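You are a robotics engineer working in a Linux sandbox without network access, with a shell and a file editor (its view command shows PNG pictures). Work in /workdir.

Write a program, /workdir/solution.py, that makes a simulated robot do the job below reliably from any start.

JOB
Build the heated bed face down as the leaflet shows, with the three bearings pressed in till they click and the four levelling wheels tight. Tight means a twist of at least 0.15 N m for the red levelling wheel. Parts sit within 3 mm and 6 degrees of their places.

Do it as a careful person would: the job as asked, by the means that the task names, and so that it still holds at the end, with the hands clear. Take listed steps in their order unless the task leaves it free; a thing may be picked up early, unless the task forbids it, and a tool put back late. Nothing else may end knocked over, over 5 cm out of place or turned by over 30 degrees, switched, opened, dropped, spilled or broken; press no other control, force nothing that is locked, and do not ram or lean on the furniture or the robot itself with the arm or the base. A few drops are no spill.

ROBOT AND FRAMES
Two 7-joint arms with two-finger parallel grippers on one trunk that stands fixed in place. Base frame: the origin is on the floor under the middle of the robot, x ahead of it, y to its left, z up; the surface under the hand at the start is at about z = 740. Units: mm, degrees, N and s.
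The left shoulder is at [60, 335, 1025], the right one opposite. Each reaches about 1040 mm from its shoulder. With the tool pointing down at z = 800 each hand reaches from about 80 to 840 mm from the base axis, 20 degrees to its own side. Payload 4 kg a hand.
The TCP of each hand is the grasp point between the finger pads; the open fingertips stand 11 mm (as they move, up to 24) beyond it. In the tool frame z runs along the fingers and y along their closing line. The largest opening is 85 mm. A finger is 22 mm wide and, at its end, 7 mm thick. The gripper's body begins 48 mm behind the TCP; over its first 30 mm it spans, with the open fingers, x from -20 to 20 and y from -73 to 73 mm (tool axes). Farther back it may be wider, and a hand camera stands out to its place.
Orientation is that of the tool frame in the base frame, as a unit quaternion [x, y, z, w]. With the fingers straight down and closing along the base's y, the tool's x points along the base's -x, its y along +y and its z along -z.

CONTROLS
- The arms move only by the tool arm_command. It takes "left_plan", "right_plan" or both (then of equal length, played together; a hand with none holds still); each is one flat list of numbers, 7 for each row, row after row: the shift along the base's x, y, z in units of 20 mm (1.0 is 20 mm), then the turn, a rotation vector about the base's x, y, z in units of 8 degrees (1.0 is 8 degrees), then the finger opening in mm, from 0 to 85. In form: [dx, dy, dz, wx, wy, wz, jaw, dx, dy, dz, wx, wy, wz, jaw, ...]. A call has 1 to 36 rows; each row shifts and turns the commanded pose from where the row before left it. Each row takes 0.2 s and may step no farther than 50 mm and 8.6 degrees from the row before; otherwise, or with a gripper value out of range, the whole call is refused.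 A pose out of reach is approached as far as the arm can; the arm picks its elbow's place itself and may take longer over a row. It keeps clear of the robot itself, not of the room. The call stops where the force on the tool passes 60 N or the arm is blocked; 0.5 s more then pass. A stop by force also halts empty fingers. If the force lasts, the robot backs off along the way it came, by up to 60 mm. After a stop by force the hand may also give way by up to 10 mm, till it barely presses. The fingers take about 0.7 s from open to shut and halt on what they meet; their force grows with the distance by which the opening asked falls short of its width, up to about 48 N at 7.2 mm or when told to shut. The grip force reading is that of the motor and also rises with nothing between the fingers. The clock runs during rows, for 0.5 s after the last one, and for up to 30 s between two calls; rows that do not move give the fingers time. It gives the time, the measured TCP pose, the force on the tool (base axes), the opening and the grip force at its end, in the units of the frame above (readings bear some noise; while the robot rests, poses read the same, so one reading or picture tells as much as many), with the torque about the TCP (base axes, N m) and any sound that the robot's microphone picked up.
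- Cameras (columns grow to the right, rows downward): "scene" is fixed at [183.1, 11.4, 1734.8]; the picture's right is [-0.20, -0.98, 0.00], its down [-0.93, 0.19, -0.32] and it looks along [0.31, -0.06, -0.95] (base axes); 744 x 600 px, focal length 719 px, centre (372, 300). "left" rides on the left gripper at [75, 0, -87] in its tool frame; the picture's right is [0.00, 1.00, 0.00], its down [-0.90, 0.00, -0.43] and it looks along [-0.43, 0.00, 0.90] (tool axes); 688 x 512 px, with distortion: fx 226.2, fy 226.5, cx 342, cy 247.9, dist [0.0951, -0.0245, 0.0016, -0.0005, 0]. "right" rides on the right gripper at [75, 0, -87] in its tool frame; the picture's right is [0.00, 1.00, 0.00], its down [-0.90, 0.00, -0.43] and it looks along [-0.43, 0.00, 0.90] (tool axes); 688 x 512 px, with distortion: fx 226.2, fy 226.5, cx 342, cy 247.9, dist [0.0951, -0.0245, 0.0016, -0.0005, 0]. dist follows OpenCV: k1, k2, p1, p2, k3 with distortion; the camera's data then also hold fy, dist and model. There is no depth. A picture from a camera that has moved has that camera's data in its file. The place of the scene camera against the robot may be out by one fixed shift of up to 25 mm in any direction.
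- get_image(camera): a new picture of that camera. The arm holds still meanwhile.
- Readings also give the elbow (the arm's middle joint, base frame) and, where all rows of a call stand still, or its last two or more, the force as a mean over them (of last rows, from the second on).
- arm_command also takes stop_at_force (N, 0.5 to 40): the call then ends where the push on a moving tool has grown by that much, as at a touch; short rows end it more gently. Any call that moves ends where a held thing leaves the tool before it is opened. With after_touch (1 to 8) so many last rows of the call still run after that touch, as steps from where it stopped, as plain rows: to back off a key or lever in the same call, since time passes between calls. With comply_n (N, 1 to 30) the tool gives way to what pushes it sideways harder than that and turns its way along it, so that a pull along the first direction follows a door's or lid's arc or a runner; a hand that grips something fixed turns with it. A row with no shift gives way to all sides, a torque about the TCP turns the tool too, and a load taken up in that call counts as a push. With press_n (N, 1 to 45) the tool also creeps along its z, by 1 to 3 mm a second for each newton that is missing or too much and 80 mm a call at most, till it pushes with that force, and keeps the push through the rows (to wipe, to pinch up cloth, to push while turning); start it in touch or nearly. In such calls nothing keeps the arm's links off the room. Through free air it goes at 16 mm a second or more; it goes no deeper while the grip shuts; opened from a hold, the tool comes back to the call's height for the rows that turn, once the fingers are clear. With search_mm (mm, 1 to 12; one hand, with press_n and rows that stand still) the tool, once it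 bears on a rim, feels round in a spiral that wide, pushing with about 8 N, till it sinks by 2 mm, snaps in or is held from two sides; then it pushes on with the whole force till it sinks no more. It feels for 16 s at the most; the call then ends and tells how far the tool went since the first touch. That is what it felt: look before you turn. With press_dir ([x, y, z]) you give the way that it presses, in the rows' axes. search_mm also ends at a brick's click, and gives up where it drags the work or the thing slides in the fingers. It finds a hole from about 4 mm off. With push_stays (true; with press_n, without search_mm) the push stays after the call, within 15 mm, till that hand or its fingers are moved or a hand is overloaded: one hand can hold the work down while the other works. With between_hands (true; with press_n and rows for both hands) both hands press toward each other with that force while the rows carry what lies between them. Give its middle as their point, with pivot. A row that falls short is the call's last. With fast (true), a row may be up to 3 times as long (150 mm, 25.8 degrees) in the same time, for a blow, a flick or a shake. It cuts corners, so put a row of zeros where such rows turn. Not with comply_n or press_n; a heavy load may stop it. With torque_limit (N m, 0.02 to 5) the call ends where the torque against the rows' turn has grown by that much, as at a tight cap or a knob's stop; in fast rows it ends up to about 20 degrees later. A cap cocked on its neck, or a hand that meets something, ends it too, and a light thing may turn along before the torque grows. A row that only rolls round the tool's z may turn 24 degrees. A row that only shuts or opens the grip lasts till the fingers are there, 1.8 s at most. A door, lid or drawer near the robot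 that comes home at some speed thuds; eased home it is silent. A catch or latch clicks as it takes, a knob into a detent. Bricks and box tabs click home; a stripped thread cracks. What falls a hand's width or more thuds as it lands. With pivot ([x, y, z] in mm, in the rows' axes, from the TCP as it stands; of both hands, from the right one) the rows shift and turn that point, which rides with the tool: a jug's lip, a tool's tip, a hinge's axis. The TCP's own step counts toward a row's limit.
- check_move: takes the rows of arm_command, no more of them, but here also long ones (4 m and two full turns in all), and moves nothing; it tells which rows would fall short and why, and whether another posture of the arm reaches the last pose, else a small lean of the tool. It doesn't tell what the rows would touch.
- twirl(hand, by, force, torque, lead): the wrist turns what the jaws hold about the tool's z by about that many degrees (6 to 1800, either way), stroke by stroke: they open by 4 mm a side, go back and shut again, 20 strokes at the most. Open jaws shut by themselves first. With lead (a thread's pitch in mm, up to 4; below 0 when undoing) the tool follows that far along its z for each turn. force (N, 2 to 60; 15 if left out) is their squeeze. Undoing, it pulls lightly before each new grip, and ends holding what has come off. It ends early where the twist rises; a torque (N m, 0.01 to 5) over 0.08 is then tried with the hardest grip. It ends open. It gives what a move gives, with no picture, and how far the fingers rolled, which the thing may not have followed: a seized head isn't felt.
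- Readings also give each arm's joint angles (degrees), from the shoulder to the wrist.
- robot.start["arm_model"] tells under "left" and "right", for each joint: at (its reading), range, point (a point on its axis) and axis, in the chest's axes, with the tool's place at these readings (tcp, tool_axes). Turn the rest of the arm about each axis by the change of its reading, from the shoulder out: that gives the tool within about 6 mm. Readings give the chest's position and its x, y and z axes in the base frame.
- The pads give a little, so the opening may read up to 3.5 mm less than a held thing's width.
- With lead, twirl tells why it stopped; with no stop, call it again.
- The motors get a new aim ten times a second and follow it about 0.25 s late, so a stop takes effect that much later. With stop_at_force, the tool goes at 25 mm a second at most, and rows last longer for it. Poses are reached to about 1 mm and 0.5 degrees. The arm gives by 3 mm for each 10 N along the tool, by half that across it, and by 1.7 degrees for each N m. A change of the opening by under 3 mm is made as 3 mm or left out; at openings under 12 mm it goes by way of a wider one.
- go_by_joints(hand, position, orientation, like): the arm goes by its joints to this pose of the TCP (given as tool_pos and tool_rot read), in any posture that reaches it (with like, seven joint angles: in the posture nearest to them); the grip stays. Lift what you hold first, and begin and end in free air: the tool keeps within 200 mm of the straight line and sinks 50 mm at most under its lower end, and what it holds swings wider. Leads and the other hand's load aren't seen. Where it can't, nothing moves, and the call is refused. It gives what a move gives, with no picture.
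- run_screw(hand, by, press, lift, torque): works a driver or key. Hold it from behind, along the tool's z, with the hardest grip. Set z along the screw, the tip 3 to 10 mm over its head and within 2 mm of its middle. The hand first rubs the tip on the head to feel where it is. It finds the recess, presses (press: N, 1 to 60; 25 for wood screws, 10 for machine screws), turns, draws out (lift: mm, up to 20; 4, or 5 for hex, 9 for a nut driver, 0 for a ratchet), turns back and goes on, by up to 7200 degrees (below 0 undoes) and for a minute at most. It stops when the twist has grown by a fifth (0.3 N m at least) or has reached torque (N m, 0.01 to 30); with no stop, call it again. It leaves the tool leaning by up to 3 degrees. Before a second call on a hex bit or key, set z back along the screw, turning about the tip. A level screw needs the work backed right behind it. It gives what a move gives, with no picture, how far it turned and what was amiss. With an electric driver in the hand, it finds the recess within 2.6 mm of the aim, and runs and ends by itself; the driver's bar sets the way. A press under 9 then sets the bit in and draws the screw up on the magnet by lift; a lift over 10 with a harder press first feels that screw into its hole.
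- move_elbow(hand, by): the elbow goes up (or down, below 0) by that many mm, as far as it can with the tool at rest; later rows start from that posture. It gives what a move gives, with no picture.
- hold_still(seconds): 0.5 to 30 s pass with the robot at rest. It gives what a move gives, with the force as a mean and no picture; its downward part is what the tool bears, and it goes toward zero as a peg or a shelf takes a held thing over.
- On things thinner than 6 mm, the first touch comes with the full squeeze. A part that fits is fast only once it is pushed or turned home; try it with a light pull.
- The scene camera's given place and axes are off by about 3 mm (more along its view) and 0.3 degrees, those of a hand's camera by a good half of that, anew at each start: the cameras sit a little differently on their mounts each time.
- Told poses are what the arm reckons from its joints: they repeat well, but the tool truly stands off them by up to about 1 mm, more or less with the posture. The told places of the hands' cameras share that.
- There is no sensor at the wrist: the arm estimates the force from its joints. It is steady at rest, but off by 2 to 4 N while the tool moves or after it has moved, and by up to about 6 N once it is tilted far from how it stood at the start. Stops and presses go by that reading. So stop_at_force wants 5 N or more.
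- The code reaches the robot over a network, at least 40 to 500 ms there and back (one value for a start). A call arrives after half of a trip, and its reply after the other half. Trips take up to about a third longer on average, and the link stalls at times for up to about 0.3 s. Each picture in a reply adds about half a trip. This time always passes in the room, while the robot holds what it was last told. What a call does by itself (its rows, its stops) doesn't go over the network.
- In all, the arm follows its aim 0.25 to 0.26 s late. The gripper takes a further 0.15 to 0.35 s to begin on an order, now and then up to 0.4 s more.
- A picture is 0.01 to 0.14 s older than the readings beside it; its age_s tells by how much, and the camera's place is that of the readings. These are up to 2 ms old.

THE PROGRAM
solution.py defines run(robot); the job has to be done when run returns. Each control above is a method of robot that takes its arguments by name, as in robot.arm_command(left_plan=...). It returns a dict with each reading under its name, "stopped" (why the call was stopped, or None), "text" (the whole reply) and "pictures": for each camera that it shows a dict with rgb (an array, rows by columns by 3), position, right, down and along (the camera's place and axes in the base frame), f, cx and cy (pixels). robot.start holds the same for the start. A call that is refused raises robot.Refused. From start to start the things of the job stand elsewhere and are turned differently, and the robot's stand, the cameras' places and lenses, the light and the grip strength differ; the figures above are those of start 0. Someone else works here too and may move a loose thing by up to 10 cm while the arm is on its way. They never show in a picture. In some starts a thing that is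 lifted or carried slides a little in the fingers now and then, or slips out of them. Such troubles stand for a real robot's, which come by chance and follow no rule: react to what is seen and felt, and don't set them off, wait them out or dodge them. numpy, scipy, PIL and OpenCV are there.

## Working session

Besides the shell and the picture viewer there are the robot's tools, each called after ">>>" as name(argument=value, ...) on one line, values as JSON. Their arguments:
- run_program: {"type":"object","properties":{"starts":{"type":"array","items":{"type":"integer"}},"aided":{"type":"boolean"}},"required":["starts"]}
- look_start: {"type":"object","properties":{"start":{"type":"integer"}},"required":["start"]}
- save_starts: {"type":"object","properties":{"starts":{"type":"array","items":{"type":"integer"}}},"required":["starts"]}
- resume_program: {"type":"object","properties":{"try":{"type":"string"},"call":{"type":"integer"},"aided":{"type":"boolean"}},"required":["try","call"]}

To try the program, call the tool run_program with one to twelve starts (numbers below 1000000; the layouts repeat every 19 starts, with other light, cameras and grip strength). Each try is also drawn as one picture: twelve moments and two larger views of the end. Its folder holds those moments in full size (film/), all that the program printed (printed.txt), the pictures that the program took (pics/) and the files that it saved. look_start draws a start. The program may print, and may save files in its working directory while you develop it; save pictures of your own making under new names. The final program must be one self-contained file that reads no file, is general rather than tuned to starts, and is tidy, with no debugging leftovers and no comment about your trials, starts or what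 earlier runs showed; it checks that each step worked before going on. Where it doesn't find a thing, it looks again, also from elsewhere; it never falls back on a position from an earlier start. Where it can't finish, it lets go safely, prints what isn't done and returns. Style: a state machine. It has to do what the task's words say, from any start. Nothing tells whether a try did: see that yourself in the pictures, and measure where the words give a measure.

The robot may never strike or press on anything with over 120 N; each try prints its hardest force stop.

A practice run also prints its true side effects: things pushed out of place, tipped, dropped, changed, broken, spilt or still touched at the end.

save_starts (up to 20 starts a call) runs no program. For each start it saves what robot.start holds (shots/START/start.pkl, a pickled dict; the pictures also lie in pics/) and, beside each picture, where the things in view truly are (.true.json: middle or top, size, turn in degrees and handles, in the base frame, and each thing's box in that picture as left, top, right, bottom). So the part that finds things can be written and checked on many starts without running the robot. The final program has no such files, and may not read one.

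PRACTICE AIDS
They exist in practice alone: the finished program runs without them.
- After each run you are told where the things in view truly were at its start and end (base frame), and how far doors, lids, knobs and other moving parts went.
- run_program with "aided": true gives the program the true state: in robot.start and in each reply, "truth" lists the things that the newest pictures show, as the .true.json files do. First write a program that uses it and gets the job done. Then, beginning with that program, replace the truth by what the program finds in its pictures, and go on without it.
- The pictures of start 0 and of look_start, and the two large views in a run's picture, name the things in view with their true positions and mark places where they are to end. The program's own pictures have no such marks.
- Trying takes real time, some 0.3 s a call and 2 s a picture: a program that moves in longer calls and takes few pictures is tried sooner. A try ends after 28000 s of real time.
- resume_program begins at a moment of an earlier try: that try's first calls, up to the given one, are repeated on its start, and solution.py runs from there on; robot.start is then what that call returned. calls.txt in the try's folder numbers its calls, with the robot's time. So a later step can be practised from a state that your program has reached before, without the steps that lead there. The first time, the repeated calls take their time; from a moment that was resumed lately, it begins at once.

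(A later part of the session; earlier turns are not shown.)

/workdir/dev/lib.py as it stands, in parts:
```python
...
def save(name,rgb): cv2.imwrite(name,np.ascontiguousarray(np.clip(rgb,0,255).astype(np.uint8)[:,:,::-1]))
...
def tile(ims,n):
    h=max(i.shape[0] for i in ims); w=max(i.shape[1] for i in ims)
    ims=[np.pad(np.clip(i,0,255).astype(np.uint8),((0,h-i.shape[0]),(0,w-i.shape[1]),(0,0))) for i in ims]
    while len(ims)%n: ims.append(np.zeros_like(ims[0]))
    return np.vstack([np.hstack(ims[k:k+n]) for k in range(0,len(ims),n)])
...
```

```bash
cd /workdir/dev; cat p3_see.py p4_arm.py
```

```text
# ---------------------------------------------------------------- pictures

MAT_CHROMA = np.array([-0.19, -0.08])
# Hue, its tolerance, and the least and greatest saturation, in the plane of log(red/green), log(blue/green).
COLOURS = {"red": (-4, 20, 0.65, 9), "orange": (-42, 19, 0.58, 9), "cork": (-54, 22, 0.24, 0.85),
           "blue": (122, 28, 0.33, 9), "green": (-146, 22, 0.45, 9), "grey": (118, 48, 0.035, 0.36),
           "mat": (-157, 38, 0.08, 0.45), "wood": (-55, 45, 0.035, 0.26)}


def chroma_of(rgb):
    logs = np.log(rgb + 6.0)
    return logs[..., [0, 2]] - logs[..., 1:2]


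def white_balance(rgb):
    """Channel gains that give the cutting mat its known colour."""
    patch = cv2.blur(rgb[20:rgb.shape[0] // 2].astype(np.float32), (5, 5)).reshape(-1, 3)
    chroma = chroma_of(patch[(patch[:, 1] > 60) & (patch[:, 1] < 245)])
    mat = chroma[(np.abs(chroma - [-0.3, -0.11]) < [0.2, 0.22]).all(1)]
    if len(mat) < 2000:
        return np.ones(3)
    red, blue = np.exp(MAT_CHROMA - np.median(mat, 0))
    return np.array([red, 1.0, blue])


def ramp(values, start, end):
    return np.clip((values - start) / (end - start), 0, 1)


class View:
    """A picture of a hand camera, with the pose of the tool and the corrected pose of the camera."""

    def __init__(self, picture, opening, mount, gains):
        self.opening = opening
        self.focal = np.array([picture["f"], picture.get("fy", picture["f"])], float)
        self.centre = np.array([picture["cx"], picture["cy"]], float)
        self.dist = np.array(picture.get("dist", np.zeros(5)), float)
        self.rgb = cv2.GaussianBlur(picture["rgb"].astype(np.float32) * np.float32(gains), (0, 0), 0.6)
        self.size = self.rgb.shape[1::-1]
        axes = np.array([picture["right"], picture["down"], picture["along"]], float)
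        R = Rotation.from_matrix(axes.T @ CAMERA_AXES).as_matrix()
        self.tool = Pose(np.asarray(picture["position"], float) - R @ CAMERA_AT, R)
        self.set_mount(mount)
        self.hidden = self.cover([self.tool(s) for s in gripper_solids(opening)], 1)
        self.layers = {}

    def set_mount(self, mount):
        self.camera = self.tool * Pose(CAMERA_AT + mount[:3], turn(mount[3:]) @ CAMERA_AXES.T)

    def project(self, points):
        local = (np.asarray(points, float) - self.camera.p) @ self.camera.R
        flat = local[..., :2] / np.maximum(local[..., 2:], 1.0)
        length = np.maximum(np.linalg.norm(flat, axis=-1, keepdims=True), 1.9)
        return self.centre + self.focal * self.distort(flat * 1.9 / length) * np.minimum(length / 1.9, 5.0)

    def distort(self, flat):
        k1, k2, p1, p2, k3 = self.dist
        x, y = flat[..., 0], flat[..., 1]
        r2 = x * x + y * y
        scale = 1 + r2 * (k1 + r2 * (k2 + r2 * k3))
        return np.stack([x * scale + 2 * p1 * x * y + p2 * (r2 + 2 * x * x),
                         y * scale + p1 * (r2 + 2 * y * y) + 2 * p2 * x * y], -1)

    def inside(self, pixels, margin=3):
        return np.all((pixels >= margin) & (pixels <= np.array(self.size) - 1 - margin), axis=-1)

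    def cover(self, solids, grow=0):
        """Mask of the pixels that the convex solids fill."""
        mask = np.zeros(self.size[::-1], np.uint8)
        for solid in solids:
            hull = cv2.convexHull(self.project(solid).astype(np.float32))
            cv2.fillConvexPoly(mask, np.round(hull * 8).astype(np.int32), 1, shift=3)
        return cv2.dilate(mask, np.ones((2 * grow + 1, 2 * grow + 1), np.uint8)) > 0

    @staticmethod
    def sample(layer, pixels):
        pixels = pixels.astype(np.float32)
        grid = pixels if pixels.ndim == 3 else pixels[None]
        if grid.size == 0:
            return np.zeros(pixels.shape[:-1] + layer.shape[2:], np.float32)
        values = cv2.remap(layer, grid[..., 0], grid[..., 1], cv2.INTER_LINEAR, borderMode=cv2.BORDER_REPLICATE)
        return values if pixels.ndim == 3 else values[0]

    def open_to(self, pixels, hidden=None):
        hidden = self.hidden if hidden is None else self.hidden | hidden
        return self.inside(pixels) & (self.sample(hidden.view(np.uint8), pixels) == 0)

    def layer(self, name):
        """Brightness, or how much each pixel has the named colour (0 to 1)."""
        if name not in self.layers:
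            if name == "light":
                self.layers[name] = self.rgb.mean(2)
            elif name == "chroma":
                a, b = np.moveaxis(chroma_of(cv2.GaussianBlur(self.rgb, (0, 0), 0.6)), -1, 0)
                self.layers[name] = np.degrees(np.arctan2(b, a)), np.hypot(a, b)
            else:
                hue, saturation = self.layer("chroma")
                wanted, tolerance, least, most = COLOURS[name]
                self.layers[name] = (ramp(np.abs(wrap(hue - wanted)), 1.25 * tolerance, 0.75 * tolerance)
                                     * ramp(saturation, 0.75 * least, 1.25 * least)
                                     * ramp(saturation, 1.15 * most, 0.85 * most)).astype(np.float32)
        return self.layers[name]


def carried(pose, edges):
    return np.c_[pose(edges[:, :3]), edges[:, 3:] @ pose.R.T]


def find_edges(view, edges, reach, colour=None, hidden=None):
    """Looks across each edge sample for its step in the picture: to the brighter side, or into the colour.

    Gives which samples are in sight, which were found, and for all their pixels and normals.
    """
    pixels = view.project(edges[:, :3])
    along = unit(view.project(edges[:, :3] + 0.3 * edges[:, 3:]) - pixels)
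    normals = np.c_[along[:, 1], -along[:, 0]]
    steps = np.arange(-reach - 1, reach + 1.01, 0.5)
    across = pixels[:, None] + steps[:, None] * normals[:, None]
    half = 0.6 * normals[:, None]
    change = view.sample(view.rgb, across + half) - view.sample(view.rgb, across - half)
    if colour is None:
        slopes, weights = change.mean(2), 1.0
    else:
        layer = view.layer(colour)
        slopes = np.linalg.norm(change, axis=2) / 1.5
        weights = ramp(view.sample(layer, across + 3 * half) - view.sample(layer, across - 3 * half), 0.15, 0.8)[:, 1:-1]
    slopes = ndimage.convolve1d(slopes, [0.25, 0.5, 0.25], axis=1, mode="nearest")
    peaks = (slopes[:, 1:-1] >= slopes[:, :-2]) & (slopes[:, 1:-1] > slopes[:, 2:])
    merit = np.where(peaks, slopes[:, 1:-1], 0) * weights * np.exp(-0.5 * (steps[1:-1] / reach) ** 2)
    best, rows = merit.argmax(1) + 1, np.arange(len(edges))
    before, peak, after = slopes[rows, best - 1], slopes[rows, best], slopes[rows, best + 1]
    offsets = steps[best] + np.clip(0.25 * (before - after) / np.minimum(before - 2 * peak + after, -1e-6), -0.5, 0.5)
    seen = view.open_to(pixels + normals, hidden) & view.open_to(pixels - normals, hidden)
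    return seen, seen & (merit.max(1, initial=0) > 2.5), pixels + offsets[:, None] * normals, normals


def outline(view, shape, pose):
    """Edge samples, in the part's frame, along its outline as this view shows it."""
    corners = [view.project(pose(solid)) for solid in shape.solids]
    hulls = [cv2.convexHull(c.astype(np.float32), clockwise=True, returnPoints=False)[:, 0] for c in corners]
    samples = []
    for k, (solid, pixels, hull) in enumerate(zip(shape.solids, corners, hulls)):
        ring = np.r_[hull, hull[:1]]
        run = np.r_[0, np.cumsum(np.linalg.norm(np.diff(pixels[ring], axis=0), axis=1))]
        marks = np.arange(0.5, run[-1], max(1.5, run[-1] / 160))
        side = np.searchsorted(run, marks) - 1
        part = ((marks - run[side]) / (run[side + 1] - run[side]))[:, None]
        a, b = solid[ring[side]], solid[ring[side + 1]]
        edges = np.c_[a + (b - a) * part, unit(b - a)]
        spots = view.project(pose(edges[:, :3]))
        along = unit(pixels[ring[side + 1]] - pixels[ring[side]])
        beyond = spots + np.c_[-along[:, 1], along[:, 0]]
        keep = np.ones(len(edges), bool)
        for j, (other, other_hull) in enumerate(zip(corners, hulls)):
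            if j != k:
                polygon = other[other_hull]
                sides, offsets = np.roll(polygon, -1, 0) - polygon, beyond[:, None] - polygon
                keep &= (sides[:, 0] * offsets[..., 1] - sides[:, 1] * offsets[..., 0] > 0).any(1)
        samples.append(edges[keep])
    return np.vstack(samples)


class Sighting:
    """A part's pose as fitted to a picture; support is the share of its visible edges that agree with it."""

    def __init__(self, shape, pose, support, count, spread):
        self.shape, self.pose, self.support, self.count, self.spread = shape, pose, support, count, spread


ON_BENCH = (20, 20, 0.01, 0.01, 0.01, 30)


def fit(view, shape, pose, freedom=ON_BENCH, reaches=(5, 3, 2, 1.5), hidden=None, frame=None):
    """Fits a part's edges to the picture. freedom tells how far it may shift and turn along the frame's axes."""
    axes = np.eye(3) if frame is None else frame
    centre = pose([0, 0, shape.height / 2])
    stiffness = np.diag(1 / np.array(freedom, float) ** 2)
    if shape.period == 0 and frame is None:
        stiffness[5, 5] = 1e4

    def posed(x):
        R = turn(axes @ x[3:])
        return Pose(centre + axes @ x[:3] + R @ (pose.p - centre), R @ pose.R)

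    x, normal = np.zeros(6), stiffness
    for reach in reaches:
        now = posed(x)
        groups = [(shape.marks, None)] if len(shape.marks) else []
        if shape.colour in COLOURS:
            groups.append((outline(view, shape, now), shape.colour))
        results = [find_edges(view, carried(now, edges), reach, colour, hidden) for edges, colour in groups]
        seen, found, pixels, normals = (np.concatenate(parts) for parts in zip(*results))
        points = np.vstack([edges[:, :3] for edges, _ in groups])[found]

        def misses(y):
            return ((view.project(posed(y)(points)) - pixels[found]) * normals[found]).sum(1)

        for scale in (reach / 2, reach / 3, reach / 4):
            miss = misses(x)
            slope = np.stack([(misses(x + 0.02 * step) - miss) / 0.02 for step in np.eye(6)], 1)
            weighted = slope.T / (1 + (miss / scale) ** 2) / 0.8 ** 2
            normal = weighted @ slope + stiffness
            x = x - np.linalg.solve(normal, weighted @ miss + stiffness @ x)
    count = int((np.abs(misses(x)) < 0.8).sum())
    return Sighting(shape, posed(x), count / max(int(seen.sum()), 1), count, np.sqrt(np.diag(np.linalg.inv(normal))))


# ---------------------------------------------------------------- arms

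WRIST_BACK = 309.5
ARM_SPAN = 722.0
ROLL_RANGE = (0.0, 335.0)


class Stance:
    """A tool pose as a place, an unwrapped yaw and a lean (a turn about a level axis)."""

    def __init__(self, p, yaw, lean=(0.0, 0.0, 0.0)):
        self.p, self.yaw, self.lean = np.array(p, float), float(yaw), np.array(lean, float)

    @property
    def pose(self):
        return Pose(self.p, turn(self.lean) @ spin(self.yaw) @ TOOL_DOWN)

    def shifted(self, shift):
        return Stance(self.p + shift, self.yaw, self.lean)

    def at(self, z):
        return Stance(at_height(self.p, z), self.yaw, self.lean)

    def toward(self, other, part):
        return Stance(self.p + (other.p - self.p) * part, self.yaw + (other.yaw - self.yaw) * part,
                      self.lean + (other.lean - self.lean) * part)

    @staticmethod
    def of(pose, near_yaw):
        axis = -pose.R[:, 2]
        lean = unit(np.cross(UP, axis)) * np.degrees(np.arccos(np.clip(axis[2], -1, 1)))
        yaw = bearing_of((turn(-lean) @ pose.R @ TOOL_DOWN)[:, 0])
        return Stance(pose.p, near_yaw + wrap(yaw - near_yaw), lean)


class Arm:
    """One arm: keeps the commanded pose, plays paths and takes pictures."""

    def __init__(self, robot, name):
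        self.robot, self.name = robot, name
        self.side = 1 if name == "left" else -1
        self.shoulder = np.array(robot.start["chest position"], float) + [60.0, 335.0 * self.side, 0.0]
        self.mount = np.zeros(6)
        self.gains = np.ones(3)
        self.bias, self.looks = np.zeros(3), 0
        self.jaw = 85.0
        self.read(robot.start)
        self.aim = self.measured

    def read(self, reply):
        self.reply = reply
        self.width = float(reply[self.name + "_grip_width"])
        self.force = np.array(reply[self.name + "_force"], float)
        self.reading = np.array(reply[self.name + "_tool_pos"], float)
        pose = Pose(self.reading + self.bias, Rotation.from_quat(reply[self.name + "_tool_rot"]).as_matrix())
        forearm = bearing_of(pose([0, 0, -WRIST_BACK]) - reply[self.name + "_elbow"])
        self.measured = Stance.of(pose, forearm + self.side * (180 - reply[self.name + "_joint angles"][6]))

    def reaches(self, stance, margin=0.0):
        return np.linalg.norm(stance.pose([0, 0, -WRIST_BACK]) - self.shoulder) <= ARM_SPAN - margin

    def unwrapped(self, p, yaw, margin=0.0):
        """The yaw as the wrist can take it at that place, or None where it lies in the wrist's blind sector."""
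        out = bearing_of(np.asarray(p) - self.shoulder)
        roll = (self.side * (yaw - out)) % 360
        return out + self.side * roll if ROLL_RANGE[0] + margin <= roll <= ROLL_RANGE[1] - margin else None

    def send(self, rows, goal, **options):
        reply = self.robot.arm_command(**{self.name + "_plan": [float(x) for row in rows for x in row]}, **options)
        self.read(reply)
        miss = self.measured.p - goal.p
        if reply["stopped"] or "press_n" in options or np.linalg.norm(miss) > 4.0:
            self.aim = self.measured
        else:
            self.aim = goal if options else goal.toward(self.measured, 0.2)
        return reply

    def move(self, *goals, jaw=None, step=45.0, rest=0, **options):
        """Goes through the stances in straight lines; tells whether the path was played to its end."""
        if jaw is not None:
            self.jaw = float(np.clip(jaw, 0, 85))
        path = [self.aim]
        for goal in goals:
            start = path[-1]
            swing = np.hypot(goal.yaw - start.yaw, np.linalg.norm(goal.lean - start.lean))
            n = int(max(1, np.ceil(np.linalg.norm(goal.p - start.p) / step), np.ceil(swing / 8.0)))
            path += [start.toward(goal, (k + 1) / n) for k in range(n)]
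        path += [path[-1]] * rest
        rows = [np.r_[(b.p - a.p) / 20, turn_vector(b.pose.R @ a.pose.R.T) / 8, self.jaw] for a, b in zip(path, path[1:])]
        for first in range(0, len(rows), 36):
            last = min(first + 36, len(rows))
            if self.send(rows[first:last], path[last], **options)["stopped"]:
                return False
        return np.linalg.norm(self.measured.p - path[-1].p) < 8.0

    def grip(self, jaw):
        self.jaw = float(np.clip(jaw, 0, 85))
        self.send([[0] * 6 + [self.jaw]], self.aim, **{})
        return self.width

    def look(self):
        picture = self.robot.get_image(camera=self.name)["pictures"][self.name]
        view = View(picture, self.width, self.mount, self.gains)
        self.looks += 1
        change = (view.tool.p - self.reading - self.bias) / min(self.looks, 12)
        self.bias = self.bias + change
        self.aim, self.measured = self.aim.shifted(change), self.measured.shifted(change)
        return view
```

```bash
cd /workdir/dev; cat lib.py x_log.py x_exp.py e1.py t1.py
```

```text
import glob,pickle,json,sys,os
for f in sorted(glob.glob('/workdir/dev/p[0-9]_*.py')): exec(compile(open(f).read(),f,'exec'),globals())
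np.set_printoptions(precision=2,suppress=True,linewidth=200)
def readlog(path):
    out=[]
    with open(path,'rb') as f:
        while True:
            try: out.append(pickle.load(f))
            except EOFError: return out
def save(name,rgb): cv2.imwrite(name,np.ascontiguousarray(np.clip(rgb,0,255).astype(np.uint8)[:,:,::-1]))
def truth(i):
    T={}
    for c in ['scene','left','right']:
        for t in json.load(open(f'/workdir/shots/{i}/pics/000_{c}.true.json'))['things']:
            T[(t['name'],tuple(t['centre']))]=t
    return [T[k] for k in sorted(T)]
def tile(ims,n):
    h=max(i.shape[0] for i in ims); w=max(i.shape[1] for i in ims)
    ims=[np.pad(np.clip(i,0,255).astype(np.uint8),((0,h-i.shape[0]),(0,w-i.shape[1]),(0,0))) for i in ims]
    while len(ims)%n: ims.append(np.zeros_like(ims[0]))
    return np.vstack([np.hstack(ims[k:k+n]) for k in range(0,len(ims),n)])
class Run:
        s.L=readlog(path+'/log.pkl'); s.gains={h:white_balance(s.L[0][2]['pictures'][h]['rgb']) if h in s.L[0][2].get('pictures',{}) else np.ones(3) for h in ('left','right')}
        s.mount={'left':np.zeros(6),'right':np.zeros(6)}
        if os.path.exists(path+'/state.pkl'):
            st=pickle.load(open(path+'/state.pkl','rb')); s.mount=st['mount']; s.gains=st['gains']
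        s.pics=[i for i,(n,k,d) in enumerate(s.L) if n=='get_image']
    def view(s,i):
        n,k,d=s.L[i]; h=k['camera']; j=i
        while h+'_grip_width' not in s.L[j][2]: j-=1
        return View(d['pictures'][h],s.L[j][2][h+'_grip_width'],s.mount[h],s.gains[h])
    def truth(s,i,name): return [t for t in s.L[i][2]['truth'] if name in t['name']]
def overlay(v,shape,pose,size=None,zoom=4,gain=1.3,hidden=None):
    E=[(shape.marks,None)] if len(shape.marks) else []
    if shape.colour in COLOURS: E.append((outline(v,shape,pose),shape.colour))
    allp=v.project(pose(np.vstack([e[:,:3] for e,_ in E]))); c=(allp.min(0)+allp.max(0))/2
    if size is None: size=int((allp.max(0)-allp.min(0)).max()+16)
    zoom=zoom if zoom<20 else zoom/size
    o=np.round(c-size/2); M=np.array([[zoom,0,-o[0]*zoom],[0,zoom,-o[1]*zoom]])
    im=cv2.warpAffine(np.clip(v.rgb*gain,0,255),M,(int(size*zoom),)*2,flags=cv2.INTER_CUBIC)
    for e,col in E:
        seen,found,px,n=find_edges(v,carried(pose,e),1.5,col,hidden); q=v.project(pose(e[:,:3]))
        for s_,f,p,qq in zip(seen,found,px,q):
            if s_: cv2.circle(im,tuple(np.round((qq-o)*zoom).astype(int).tolist()),1,(255,255,0) if f and np.linalg.norm(p-qq)<0.8 else (255,0,255),-1)
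    return im


import pickle as _pickle
_DBG = None
def dbg(*a):
    global _DBG
    if _DBG is None: _DBG = open('dbg.txt', 'w')
    with np.printoptions(precision=2, suppress=True, linewidth=200):
        print(*a, file=_DBG, flush=True)
class Log:
    def __init__(s, robot):
        s.r = robot; s.start = robot.start; s.Refused = robot.Refused; s.f = open('log.pkl', 'wb'); s.n = 0; s.t = 0; s.dump('start', {}, robot.start)
    def dump(s, n, kw, d):
        _pickle.dump((n, kw, {k: v for k, v in d.items() if k != 'pictures' or n in ('start', 'get_image')}), s.f); s.f.flush()
    def __getattr__(s, n):
        def f(**kw):
            d = getattr(s.r, n)(**kw); s.n += 1; s.dump(n, kw, d); s.t = d.get('time', s.t)
            if 'truth' in d: s.truth = d['truth']
            if n not in ('get_image', 'check_move'):
                std = ('time', 'chest', 'left_', 'right_', 'left joints', 'right joints')
                extra = [l for l in d['text'].split('\n') if not l.startswith(std)]
                opts = {k: v for k, v in kw.items() if 'plan' not in k}
                if extra or opts:
                    h = kw.get('hand') or ('left' if 'left_plan' in kw else 'right')
                    dbg(f'  #{s.n} t={s.t}', n, opts, h[0], d[h + '_tool_pos'], 'F', d[h + '_force'], 'T', d[h + '_ft_torque'], 'w', d[h + '_grip_width'], '|', ' / '.join(extra))
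            return d
        return f

def plate_edges():
    E=[darker(frame_edges(-72.8,72.8,-72.8,72.8,4,inset=13))]
    for x in (-53.5,-6.5,6.5,53.5): E.append(frame_edges(x-1.05,x+1.05,-34,34,6.5,sides='EW'))
    for y in (-50.5,50.5):
        for x in (-30,30): E.append(frame_edges(x-14,x+14,y-1.05,y+1.05,6.5,sides='NS'))
    return np.vstack(E)
PE=plate_edges()
def fitplate(v,P,E=PE):
    x=np.r_[P.p,P.yaw]; x0=x.copy()
    def world(x):
        P=Pose(x[:3],spin(x[3])); return np.c_[P(E[:,:3]),E[:,3:]@P.R.T]
    for reach in (5,3,2):
        f,px,n,_=find_edges(v,'light',world(x),reach)
        x=least_squares(lambda q:np.r_[((v.project(world(q)[f,:3])-px)*n).sum(1),(q-x0)*[.1,.1,1,.1]],x,loss='cauchy',f_scale=0.3).x
    return Pose(x[:3],spin(x[3]))
class X:
    def __init__(s,robot):
        s.robot=robot=Log(robot); s.L=Arm(robot,'left'); s.R=Arm(robot,'right')
        s.L.mount=np.array([-0.72,1.1,-1.58,0.04,-0.16,-0.01]); s.R.mount=np.array([-0.96,0.63,2.19,-0.24,-0.09,0.11])
        s.P=Pose([577.5,24.5,740],spin(-92.6))
    def truth(s,name): return [t for t in s.robot.truth if name in t['name']]
    def show(s,name): dbg('   truth',[(t['centre'],t['yaw'],t['tilt']) for t in s.truth(name)])
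    def park(s,a): a.move(a.aim.at(max(a.aim.p[2],900)),Stance([400,420*a.side,1060],30*a.side))
    def go(s,a,st,safe=850,**kw): a.move(a.aim.at(max(safe,a.aim.p[2])),st.at(max(safe,st.p[2])),st,**kw)
    def st(s,a,p,yaws):
        ys=[y for y in (a.unwrapped(p,y) for y in yaws) if y is not None]
        return Stance(p,min(ys,key=lambda y:abs(y-a.aim.yaw)))
    def pick(s,a,c,yaws,width,tipz,squeeze=8,spare=14):
        g=s.st(a,[c[0],c[1],tipz+finger_reach(width)],yaws)
        s.go(a,g.at(815).shifted(heading(g.yaw)*55),jaw=width+spare); a.look()
        a.move(g.at(800),g,step=15); a.look(); a.grip(width-squeeze); a.look(); held=a.measured.pose.inverse()
        dbg('pick',c,'w',a.width,a.reply[a.name+'_grip_force'],'F',a.force,'call',s.robot.n)
        a.move(g.at(820),step=15); a.look()
        return g
def run(robot):
    s=X(robot); L,R=s.L,s.R
    s.park(L); a=R
    for (c,yaw),x in zip([((647,-116),-116),((733,-287),-78)],(-30,30)):
        g=s.pick(a,c,[yaw+90,yaw-90],42,743)
        t=s.st(a,at_height(s.P([x,0,0]),g.p[2]+4),[s.P.yaw+90,s.P.yaw-90])
        s.go(a,t.shifted([0,0,12]),safe=830); v=a.look(); s.P=fitplate(v,s.P); dbg('plate',s.P.p,s.P.yaw)
        t=s.st(a,at_height(s.P([x,0,0]),g.p[2]+4),[s.P.yaw+90,s.P.yaw-90])
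        a.move(t.shifted([0,0,5]),t.shifted([0,0,-1]),step=1.5,stop_at_force=6); a.grip(50); a.move(t.at(830)); a.look(); s.show('pad')
    # bracket: walls on +y of its frame, hole at y=-16
    B=Pose([421,-144,740],spin(-178))
    g=s.pick(a,B([0,10,0]),[B.yaw+90],20,745)
    def on(a,screw,off,yaws,z0,depth,err=(0,0,0),search=True):
        def aim():
            t=s.st(a,s.P(screw),yaws); return Stance(at_height(t.p+heading(t.yaw)*off+err,z0),t.yaw)
        s.go(a,aim().shifted([0,0,4]),safe=830)
        for k in range(2):
            v=a.look(); s.P=fitplate(v,s.P); dbg('plate',s.P.p,s.P.yaw,'tool-aim',v.tool.p-aim().p)
            a.move(aim().shifted([0,0,2]))
        ok=a.move(aim().shifted([0,0,-6]),step=1,stop_at_force=6); v=a.look(); dbg('err',err,'ok',ok,'tool-aim',v.tool.p-aim().p,'plate',fitplate(v,s.P).p-s.P.p)
        if not ok and search:
            a.move(a.aim,press_n=6,search_mm=3); v=a.look(); dbg('search','tool-aim',v.tool.p-aim().p,'plate',fitplate(v,s.P).p-s.P.p)
        ok=a.move(a.aim.at(z0-depth),step=3,stop_at_force=8)
        a.grip(a.width+8); a.move(a.aim.at(830)); a.look()
    on(a,[-62,62,0],26,[s.P.yaw+90],g.p[2]+38,33); s.show('bracket')
    for c,scr,e in (((396,-12),(62,62),0),((430,26),(62,-62),1.2)):
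        g=s.pick(a,c,[60,-60,120,-120],16,748)
        on(a,[*scr,0],0,[s.P.yaw+bearing_of(scr)+d for d in (-20,0,20)],g.p[2]+38,30,err=np.array([e,0,0])); s.show('spacer')
    s.park(R); a=L
    g=s.pick(a,(425,249),[60,120],16,748)
    on(a,[-62,-62,0],0,[s.P.yaw-135],g.p[2]+38,30,err=np.array([0,2.0,0])); s.show('spacer')
    g=s.pick(a,(377,190),[60,120],16,745)
    on(a,[-62,62,0],0,[s.P.yaw+90,s.P.yaw+135],g.p[2]+38,20,err=np.array([0,0,0])); s.show('spacer'); s.show('bracket')
    dbg('end',s.robot.n)
from lib import *
r=Run('/workdir/runs/007_start17'); r.mount={'left':np.array([-0.72,1.1,-0.7,0.04,-0.16,-0.01]),'right':np.array([-0.96,0.63,3.1,-0.24,-0.09,0.11])}
ims=[]
for sh,P,idx in ((PAD,Pose([647,-116,740],spin(-116)),(3,5,7,9)),(BRACKET,Pose([421,-144,740],spin(-178))*Pose([0,-16,0]),(31,33,35,37,41)),(LONG_SPACER,Pose([396,-12,740]),(52,54,56,58,62)),(LONG_SPACER,Pose([425,249,740]),(95,97,99,101,105)),(SHORT_SPACER,Pose([377,190,740]),(116,118,120,122,126))):
    for k,i in enumerate(idx):
        v=r.view(i)
        if k<3: s=fit(v,sh,P); P=s.pose; held=v.tool.inverse()*P; print(sh.name,i,P.p,round(P.yaw,2),'sup %.2f'%s.support,s.count,'held',held.p)
        else:
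            s=fit(v,sh,v.tool*held,freedom=(2,1,0.01,0.01,0.01,2 if sh.period else .01),frame=v.tool.R,reaches=(3,2,1.5)); print('    ',i,'sup %.2f'%s.support,s.count,'held',(v.tool.inverse()*s.pose).p,s.spread[:3])
        if k in (0,2,3,4) and (sh!=PAD or k<9): ims.append(overlay(v,sh,s.pose,zoom=280))
    while len(ims)%4: ims.append(ims[-1]*0)
save('/workdir/tmp/a.png',tile(ims,4).transpose(0,1,2))
```

View /workdir/tmp/a.png

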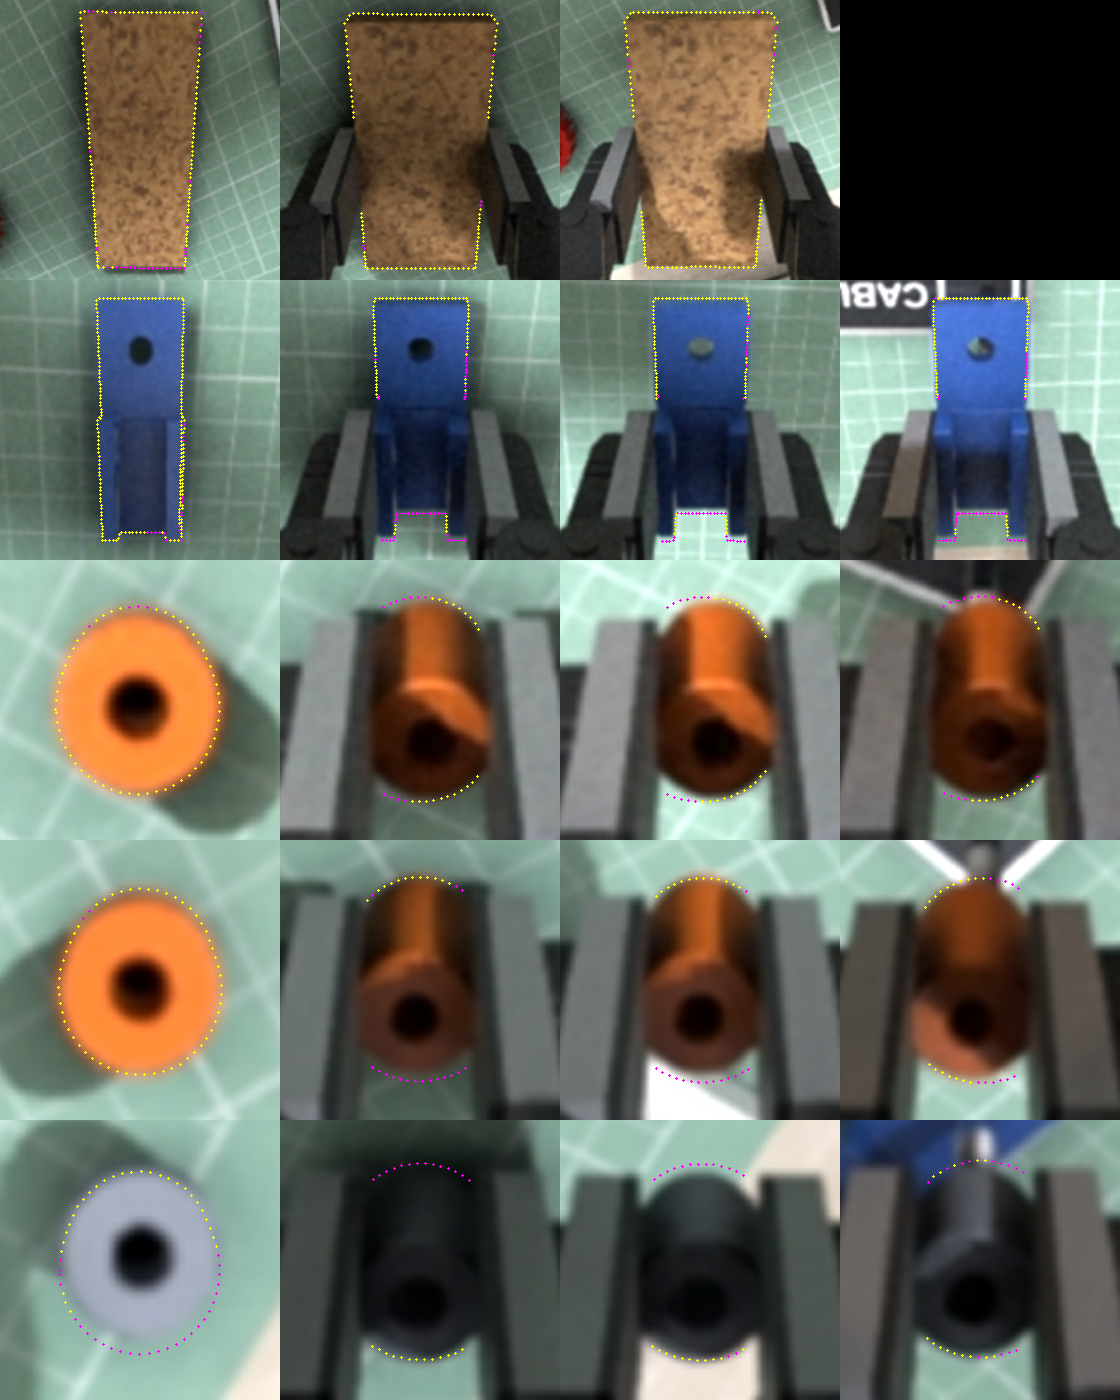

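View /workdir/start0/pics/000_scene.png

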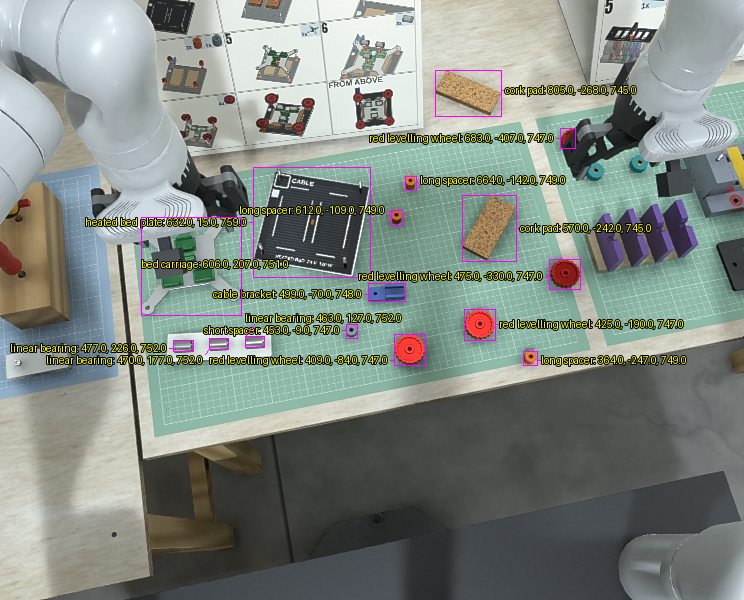

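```bash
cd /workdir/dev; cat ba_fing.py ba_plate.py; nproc; free -g; cat ../shots/17/pics/000_scene.true.json | head -c 3000
```

```text
from lib import *
def plate_edges():
    E=[darker(frame_edges(-73,73,-73,73,4,inset=13))]
    for x in (-53.5,-6.5,6.5,53.5): E.append(frame_edges(x-1.05,x+1.05,-34,34,6.5,sides='EW'))
    for y in (-50.5,50.5):
        for x in (-30,30): E.append(frame_edges(x-14,x+14,y-1.05,y+1.05,6.5,sides='NS'))
    return np.vstack(E)
def fing(g,w):
    tip,hx,dy=g; h=w/2+dy
    E=np.vstack([stroke((hx-2,h,tip),(-hx+2,h,tip),2) if 0 else np.c_[np.c_[np.linspace(-8,8,8),np.full(8,h),np.full(8,tip)],np.tile([-1,0,0],(8,1))],
       np.c_[np.c_[np.full(10,-hx),np.full(10,h),tip-np.linspace(5,32,10)],np.tile([0,0,-1],(10,1))],
       np.c_[np.c_[np.full(3,hx),h+np.linspace(1.5,3,3),np.full(3,tip)],np.tile([0,-1,0],(3,1))]])
    E=darker(E)
    return np.vstack([E,darker(E*[1,-1,1,1,-1,1])])
PE=plate_edges()
for s in (17,6):
  L=readlog(f'/workdir/runs/005_start{s}/log.pkl'); t=[t for t in L[0][2]['truth'] if 'plate' in t['name']][0]
  for h in ('left','right'):
    V=[View(d['pictures'][h],85,np.zeros(6),(1,1,1)) for n,kw,d in L if n=='get_image' and kw['camera']==h][:10]
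    w=L[0][2][h+'_grip_width']
    for v in V: v.hidden[:280]=False
    f0=V[0].focal.copy()
    for usef in (0,):
        x=np.r_[t['centre'][:2],740,t['yaw'],np.zeros(6),0,0,0]
        c0=np.array([342,247.9])
        def world(x):
            P=Pose(x[:3],spin(x[3])); E=PE; return np.c_[P(E[:,:3]),E[:,3:]@P.R.T]
        for reach in (5,3,2,1.5):
            for v in V: v.set_mount(x[4:10])
            F=[find_edges(v,'light',world(x),reach) for v in V]
            def res(x):
                E=world(x); r=[]
                for v,(f,px,n,_) in zip(V,F):
                    v.focal=f0*(1+x[10]*usef/100); v.centre=c0+usef*x[11:13]
                    v.set_mount(x[4:10]); r.append(((v.project(E[f,:3])-px)*n).sum(1))
                return np.r_[np.concatenate(r),x[4:6]/1.7,x[7:10]/0.17*0.3,(x[2]-740)*10,x[10:]*0.1]
            o=least_squares(res,x,loss='soft_l1',f_scale=0.3); x=o.x
        print(s,h,'pose',x[:4],'mount',x[4:10],'f%,c',x[10:],'med',np.median(abs(o.fun)).round(3))
        g=np.array([9,11,0.])
        for v in V: v.hid=v.hidden; v.hidden=np.zeros_like(v.hidden)
        for reach in (4,3,3):
            def W(v,g): E=fing(g,w); return np.c_[v.tool(E[:,:3]),E[:,3:]@v.tool.R.T]
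            F=[find_edges(v,'light',W(v,g[:3]),reach,least=8) for v in V]
            def res(g):
                return np.concatenate([((v.project(W(v,g[:3])[f,:3]+v.tool.R@np.r_[g[3:5],0] if len(g)>3 else W(v,g)[f,:3])-px)*n).sum(1) for v,(f,px,n,_) in zip(V,F)])
            o=least_squares(lambda q:res(np.r_[q[0],11,0,q[1:]]),np.r_[g[0],0,0],loss='soft_l1',f_scale=0.3); g=np.r_[o.x[0],11,0,o.x[1:]]
        for v in V: v.hidden=v.hid
        print('     finger tip,hx,dy,ox,oy',g,np.median(abs(o.fun)).round(3),len(o.fun))
from lib import *
print(CAMERA_AXES)
names='rim zr xo xi yl hw yo xa xb'.split(); g0=np.array([73.5,6,54.2,6.7,35,1.3,51,16,45.])
def model(g):
    rim,zr,xo,xi,yl,hw,yo,xa,xb=g
    E=[darker(frame_edges(-rim,rim,-rim,rim,4,inset=rim-60))]
    def bar(x0,x1,y0,y1,n):
        out=[]
        cs=[(x0,y0),(x1,y0),(x1,y1),(x0,y1)]
        for k in range(4):
            a=np.r_[cs[k],zr]; b=np.r_[cs[(k+1)%4],zr]; m=n if (k%2==1)==(n==20) else 1
            t=np.linspace(0.08,0.92,m) if m>1 else np.array([.5])
            out.append(np.c_[a+np.outer(t,b-a),np.tile(unit(b-a),(m,1))])
        return np.vstack(out)
    for x in (-xo,-xi,xi,xo): E.append(bar(x-hw,x+hw,-yl,yl,20))
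    for y in (-yo,yo):
        E+= [bar(xa,xb,y-hw,y+hw,10),bar(-xb,-xa,y-hw,y+hw,10)]
    E[0]=np.vstack([np.c_[rim*heading(a)+np.outer(np.linspace(-60,60,40),heading(a+90))+4*UP,np.tile(-heading(a+90),(40,1))] for a in (0,90,180,270)])
    return np.vstack(E)
for s in (17,6):
  L=readlog(f'/workdir/runs/005_start{s}/log.pkl'); t=[t for t in L[0][2]['truth'] if 'plate' in t['name']][0]
  for h in ('left','right'):
    V=[View(d['pictures'][h],85,np.zeros(6),(1,1,1)) for n,kw,d in L if n=='get_image' and kw['camera']==h]
    VA=V; V=V[:10]
    x=np.r_[t['centre'][:2],740,t['yaw'],np.zeros(6),g0]
    def world(x):
        P=Pose(x[:3],spin(x[3])); E=model(x[10:]); return np.c_[P(E[:,:3]),E[:,3:]@P.R.T]
    for reach in (5,3,2,1.5):
        for v in V: v.set_mount(x[4:10])
        F=[find_edges(v,'light',world(x),reach) for v in V]
        def res(x):
            E=world(x); r=[]
            for v,(f,px,n,_) in zip(V,F):
                v.set_mount(x[4:10]); r.append(((v.project(E[f,:3])-px)*n).sum(1))
            return np.r_[np.concatenate(r),x[4:7]/1.7*3,x[7:10]/0.17*3*0.3,(x[10:]-g0)*0.5]
        o=least_squares(res,x,loss='soft_l1',f_scale=0.3); x=o.x
    print(s,h,'pose',x[:4],'mount',x[4:10],'med',np.median(abs(o.fun)).round(3),'\n   ',dict(zip(names,x[10:].round(2).tolist())))
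    out=[]
    for v in VA:
        v.set_mount(x[4:10]); y=x.copy()
        for reach in (3,2):
            f,px,n,_=find_edges(v,'light',world(y),reach)
            o=least_squares(lambda q:((v.project(world(np.r_[q,y[4:]])[f,:3])-px)*n).sum(1),y[:4],loss='soft_l1',f_scale=0.3); y[:4]=o.x
        out.append(np.r_[y[:4]-x[:4],np.median(abs(o.fun))])
    print(np.array(out)[:14].T)
v=V[3]; im=v.rgb.copy(); im[v.hidden]=im[v.hidden]*0.7+[70,0,0]; im=cv2.resize(im,None,fx=2,fy=2)
for p in v.project(world(x)[:,:3]): cv2.circle(im,(int(p[0]*2+1),int(p[1]*2+1)),1,(255,0,0),-1)
save('/workdir/tmp/a.png',im)
2
               total        used        free      shared  buff/cache   available
Mem:               3           0           3           0           0           3
Swap:              0           0           0
{"time_s": 0.0, "things": [{"name": "heated bed plate", "centre": [578.0, 25.0, 759.0], "size": [150.0, 150.0, 38.0], "yaw": -93.0, "tilt": 0, "foot_top_z": [740.0, 778.0], "box": [264, 266, 417, 375]}, {"name": "cork pad", "centre": [647.0, -116.0, 745.0], "size": [42.0, 96.0, 10.0], "yaw": -116.0, "tilt": 0, "foot_top_z": [740.0, 750.0], "box": [297, 213, 358, 254]}, {"name": "cork pad", "centre": [733.0, -287.0, 745.0], "size": [42.0, 96.0, 10.0], "yaw": -78.0, "tilt": 0, "foot_top_z": [740.0, 750.0]}, {"name": "cable bracket", "centre": [421.0, -144.0, 748.0], "size": [20.0, 52.0, 17.0], "yaw": -178.0, "tilt": 0, "foot_top_z": [740.0, 757.0], "box": [483, 232, 506, 268]}, {"name": "short spacer", "centre": [377.0, 190.0, 747.0], "size": [16.0, 16.0, 14.0], "yaw": -126.0, "tilt": 0, "foot_top_z": [740.0, 754.0], "box": [456, 453, 472, 472]}, {"name": "long spacer", "centre": [430.0, 26.0, 749.0], "size": [16.0, 16.0, 18.0], "yaw": 133.0, "tilt": 0, "foot_top_z": [740.0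, 758.0], "box": [449, 330, 463, 349]}, {"name": "long spacer", "centre": [425.0, 249.0, 749.0], "size": [16.0, 16.0, 18.0], "yaw": 2.0, "tilt": 0, "foot_top_z": [740.0, 758.0], "box": [398, 484, 413, 506]}, {"name": "long spacer", "centre": [396.0, -12.0, 749.0], "size": [16.0, 16.0, 18.0], "yaw": -100.0, "tilt": 0, "foot_top_z": [740.0, 758.0], "box": [483, 315, 497, 334]}, {"name": "bed carriage", "centre": [677.0, 240.0, 751.0], "size": [144.0, 144.0, 22.0], "yaw": -70.0, "tilt": 0, "foot_top_z": [740.0, 762.0], "box": [120, 375, 263, 486]}, {"name": "red levelling wheel", "centre": [524.0, -277.0, 747.0], "size": [42.0, 42.0, 15.0], "yaw": 155.0, "tilt": 0, "foot_top_z": [740.0, 755.0], "box": [439, 164, 453, 175]}, {"name": "red levelling wheel", "centre": [634.0, -203.0, 747.0], "size": [42.0, 42.0, 15.0], "yaw": -87.0, "tilt": 0, "foot_top_z": [740.0, 755.0]}, {"name": "red levelling wheel", "centre": [532.0, -175.0, 747.0], "size": [42.0, 42.0, 15.0], "yaw": -48.0, "tilt": 0, "foot_top_z": [740.0, 755.0], "box": [407, 206, 438, 231]}, {"name": "red levelling wheel", "centre": [735.0, -18.0, 747.0], "size": [42.0, 42.0, 15.0], "yaw": -117.0, "tilt": 0, "foot_top_z": [740.0, 755.0], "box": [227, 246, 260, 274]}, {"name": "linear bearing", "centre": [478.0, 298.0, 752.0], "size": [24.0, 15.0, 15.0], "yaw": -67.0, "tilt": 11, "foot_top_z": [744.0, 761.0], "box": [334, 505, 350, 533]}, {"name": "linear bearing", "centre": [498.0, 252.0, 752.0], "size": [24.0, 15.0, 15.0], "yaw": -67.0, "tilt": 11, "foot_top_z": [744.0, 761.0], "box": [332, 463, 347, 489]}, {"name": "linear bearing", "centre": [518.0, 206.0, 752.0], "size": [24.0, 15.0, 15.0], "yaw": -67.0, "tilt": 11, "foot_top_z": [744.0, 761.0], "box": [330, 424, 344, 449]}]}
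```

```bash
cd /workdir; ls runs/003_start3 runs/003_start3/pics | head -80; ls runs/004_start3/pics | head -80; ls tmp
```

```text
runs/003_start3:
calls.txt
film
film.png
pics
printed.txt
solution.py

runs/003_start3/pics:
000_left.json
000_left.png
000_right.json
000_right.png
000_scene.json
000_scene.png
003_left.json
003_left.png
006_left.json
006_left.png
008_left.json
008_left.png
011_left.json
011_left.png
013_left.json
013_left.png
015_left.json
015_left.png
018_left.json
018_left.png
020_left.json
020_left.png
022_left.json
022_left.png
026_left.json
026_left.png
028_left.json
028_left.png
032_left.json
032_left.png
034_left.json
034_left.png
038_left.json
038_left.png
040_left.json
040_left.png
044_left.json
044_left.png
046_left.json
046_left.png
050_left.json
050_left.png
052_left.json
052_left.png
056_left.json
056_left.png
058_left.json
058_left.png
000_left.json
000_left.png
000_right.json
000_right.png
000_scene.json
000_scene.png
005_left.json
005_left.png
010_left.json
010_left.png
014_left.json
014_left.png
019_left.json
019_left.png
024_left.json
024_left.png
029_left.json
029_left.png
033_left.json
033_left.png
040_right.json
040_right.png
045_right.json
045_right.png
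050_right.json
050_right.png
055_right.json
055_right.png
057_right.json
057_right.png
060_right.json
060_right.png
062_right.json
062_right.png
064_right.json
064_right.png
a.png
m0.png
m1.png
m2.png
m3.png
m4.png
```

```bash
cd /workdir/dev; cat > /tmp/s.py <<'E'
import sys; sys.path.insert(0,'/workdir/dev')
from lib import *
fs=sorted(glob.glob('/workdir/runs/003_start3/pics/0[0-9][0-9]_left.png'))[1:]
ims=[]
for f in fs:
    im=cv2.imread(f)[:,:,::-1].copy(); im=cv2.resize(im,None,fx=0.5,fy=0.5,interpolation=cv2.INTER_AREA); cv2.putText(im,f[-12:-9],(5,20),0,0.7,(255,0,0),2); ims.append(im)
save('/workdir/tmp/a.png',tile(ims,5))
E
python3 /tmp/s.py
```

```text
(no output)
```

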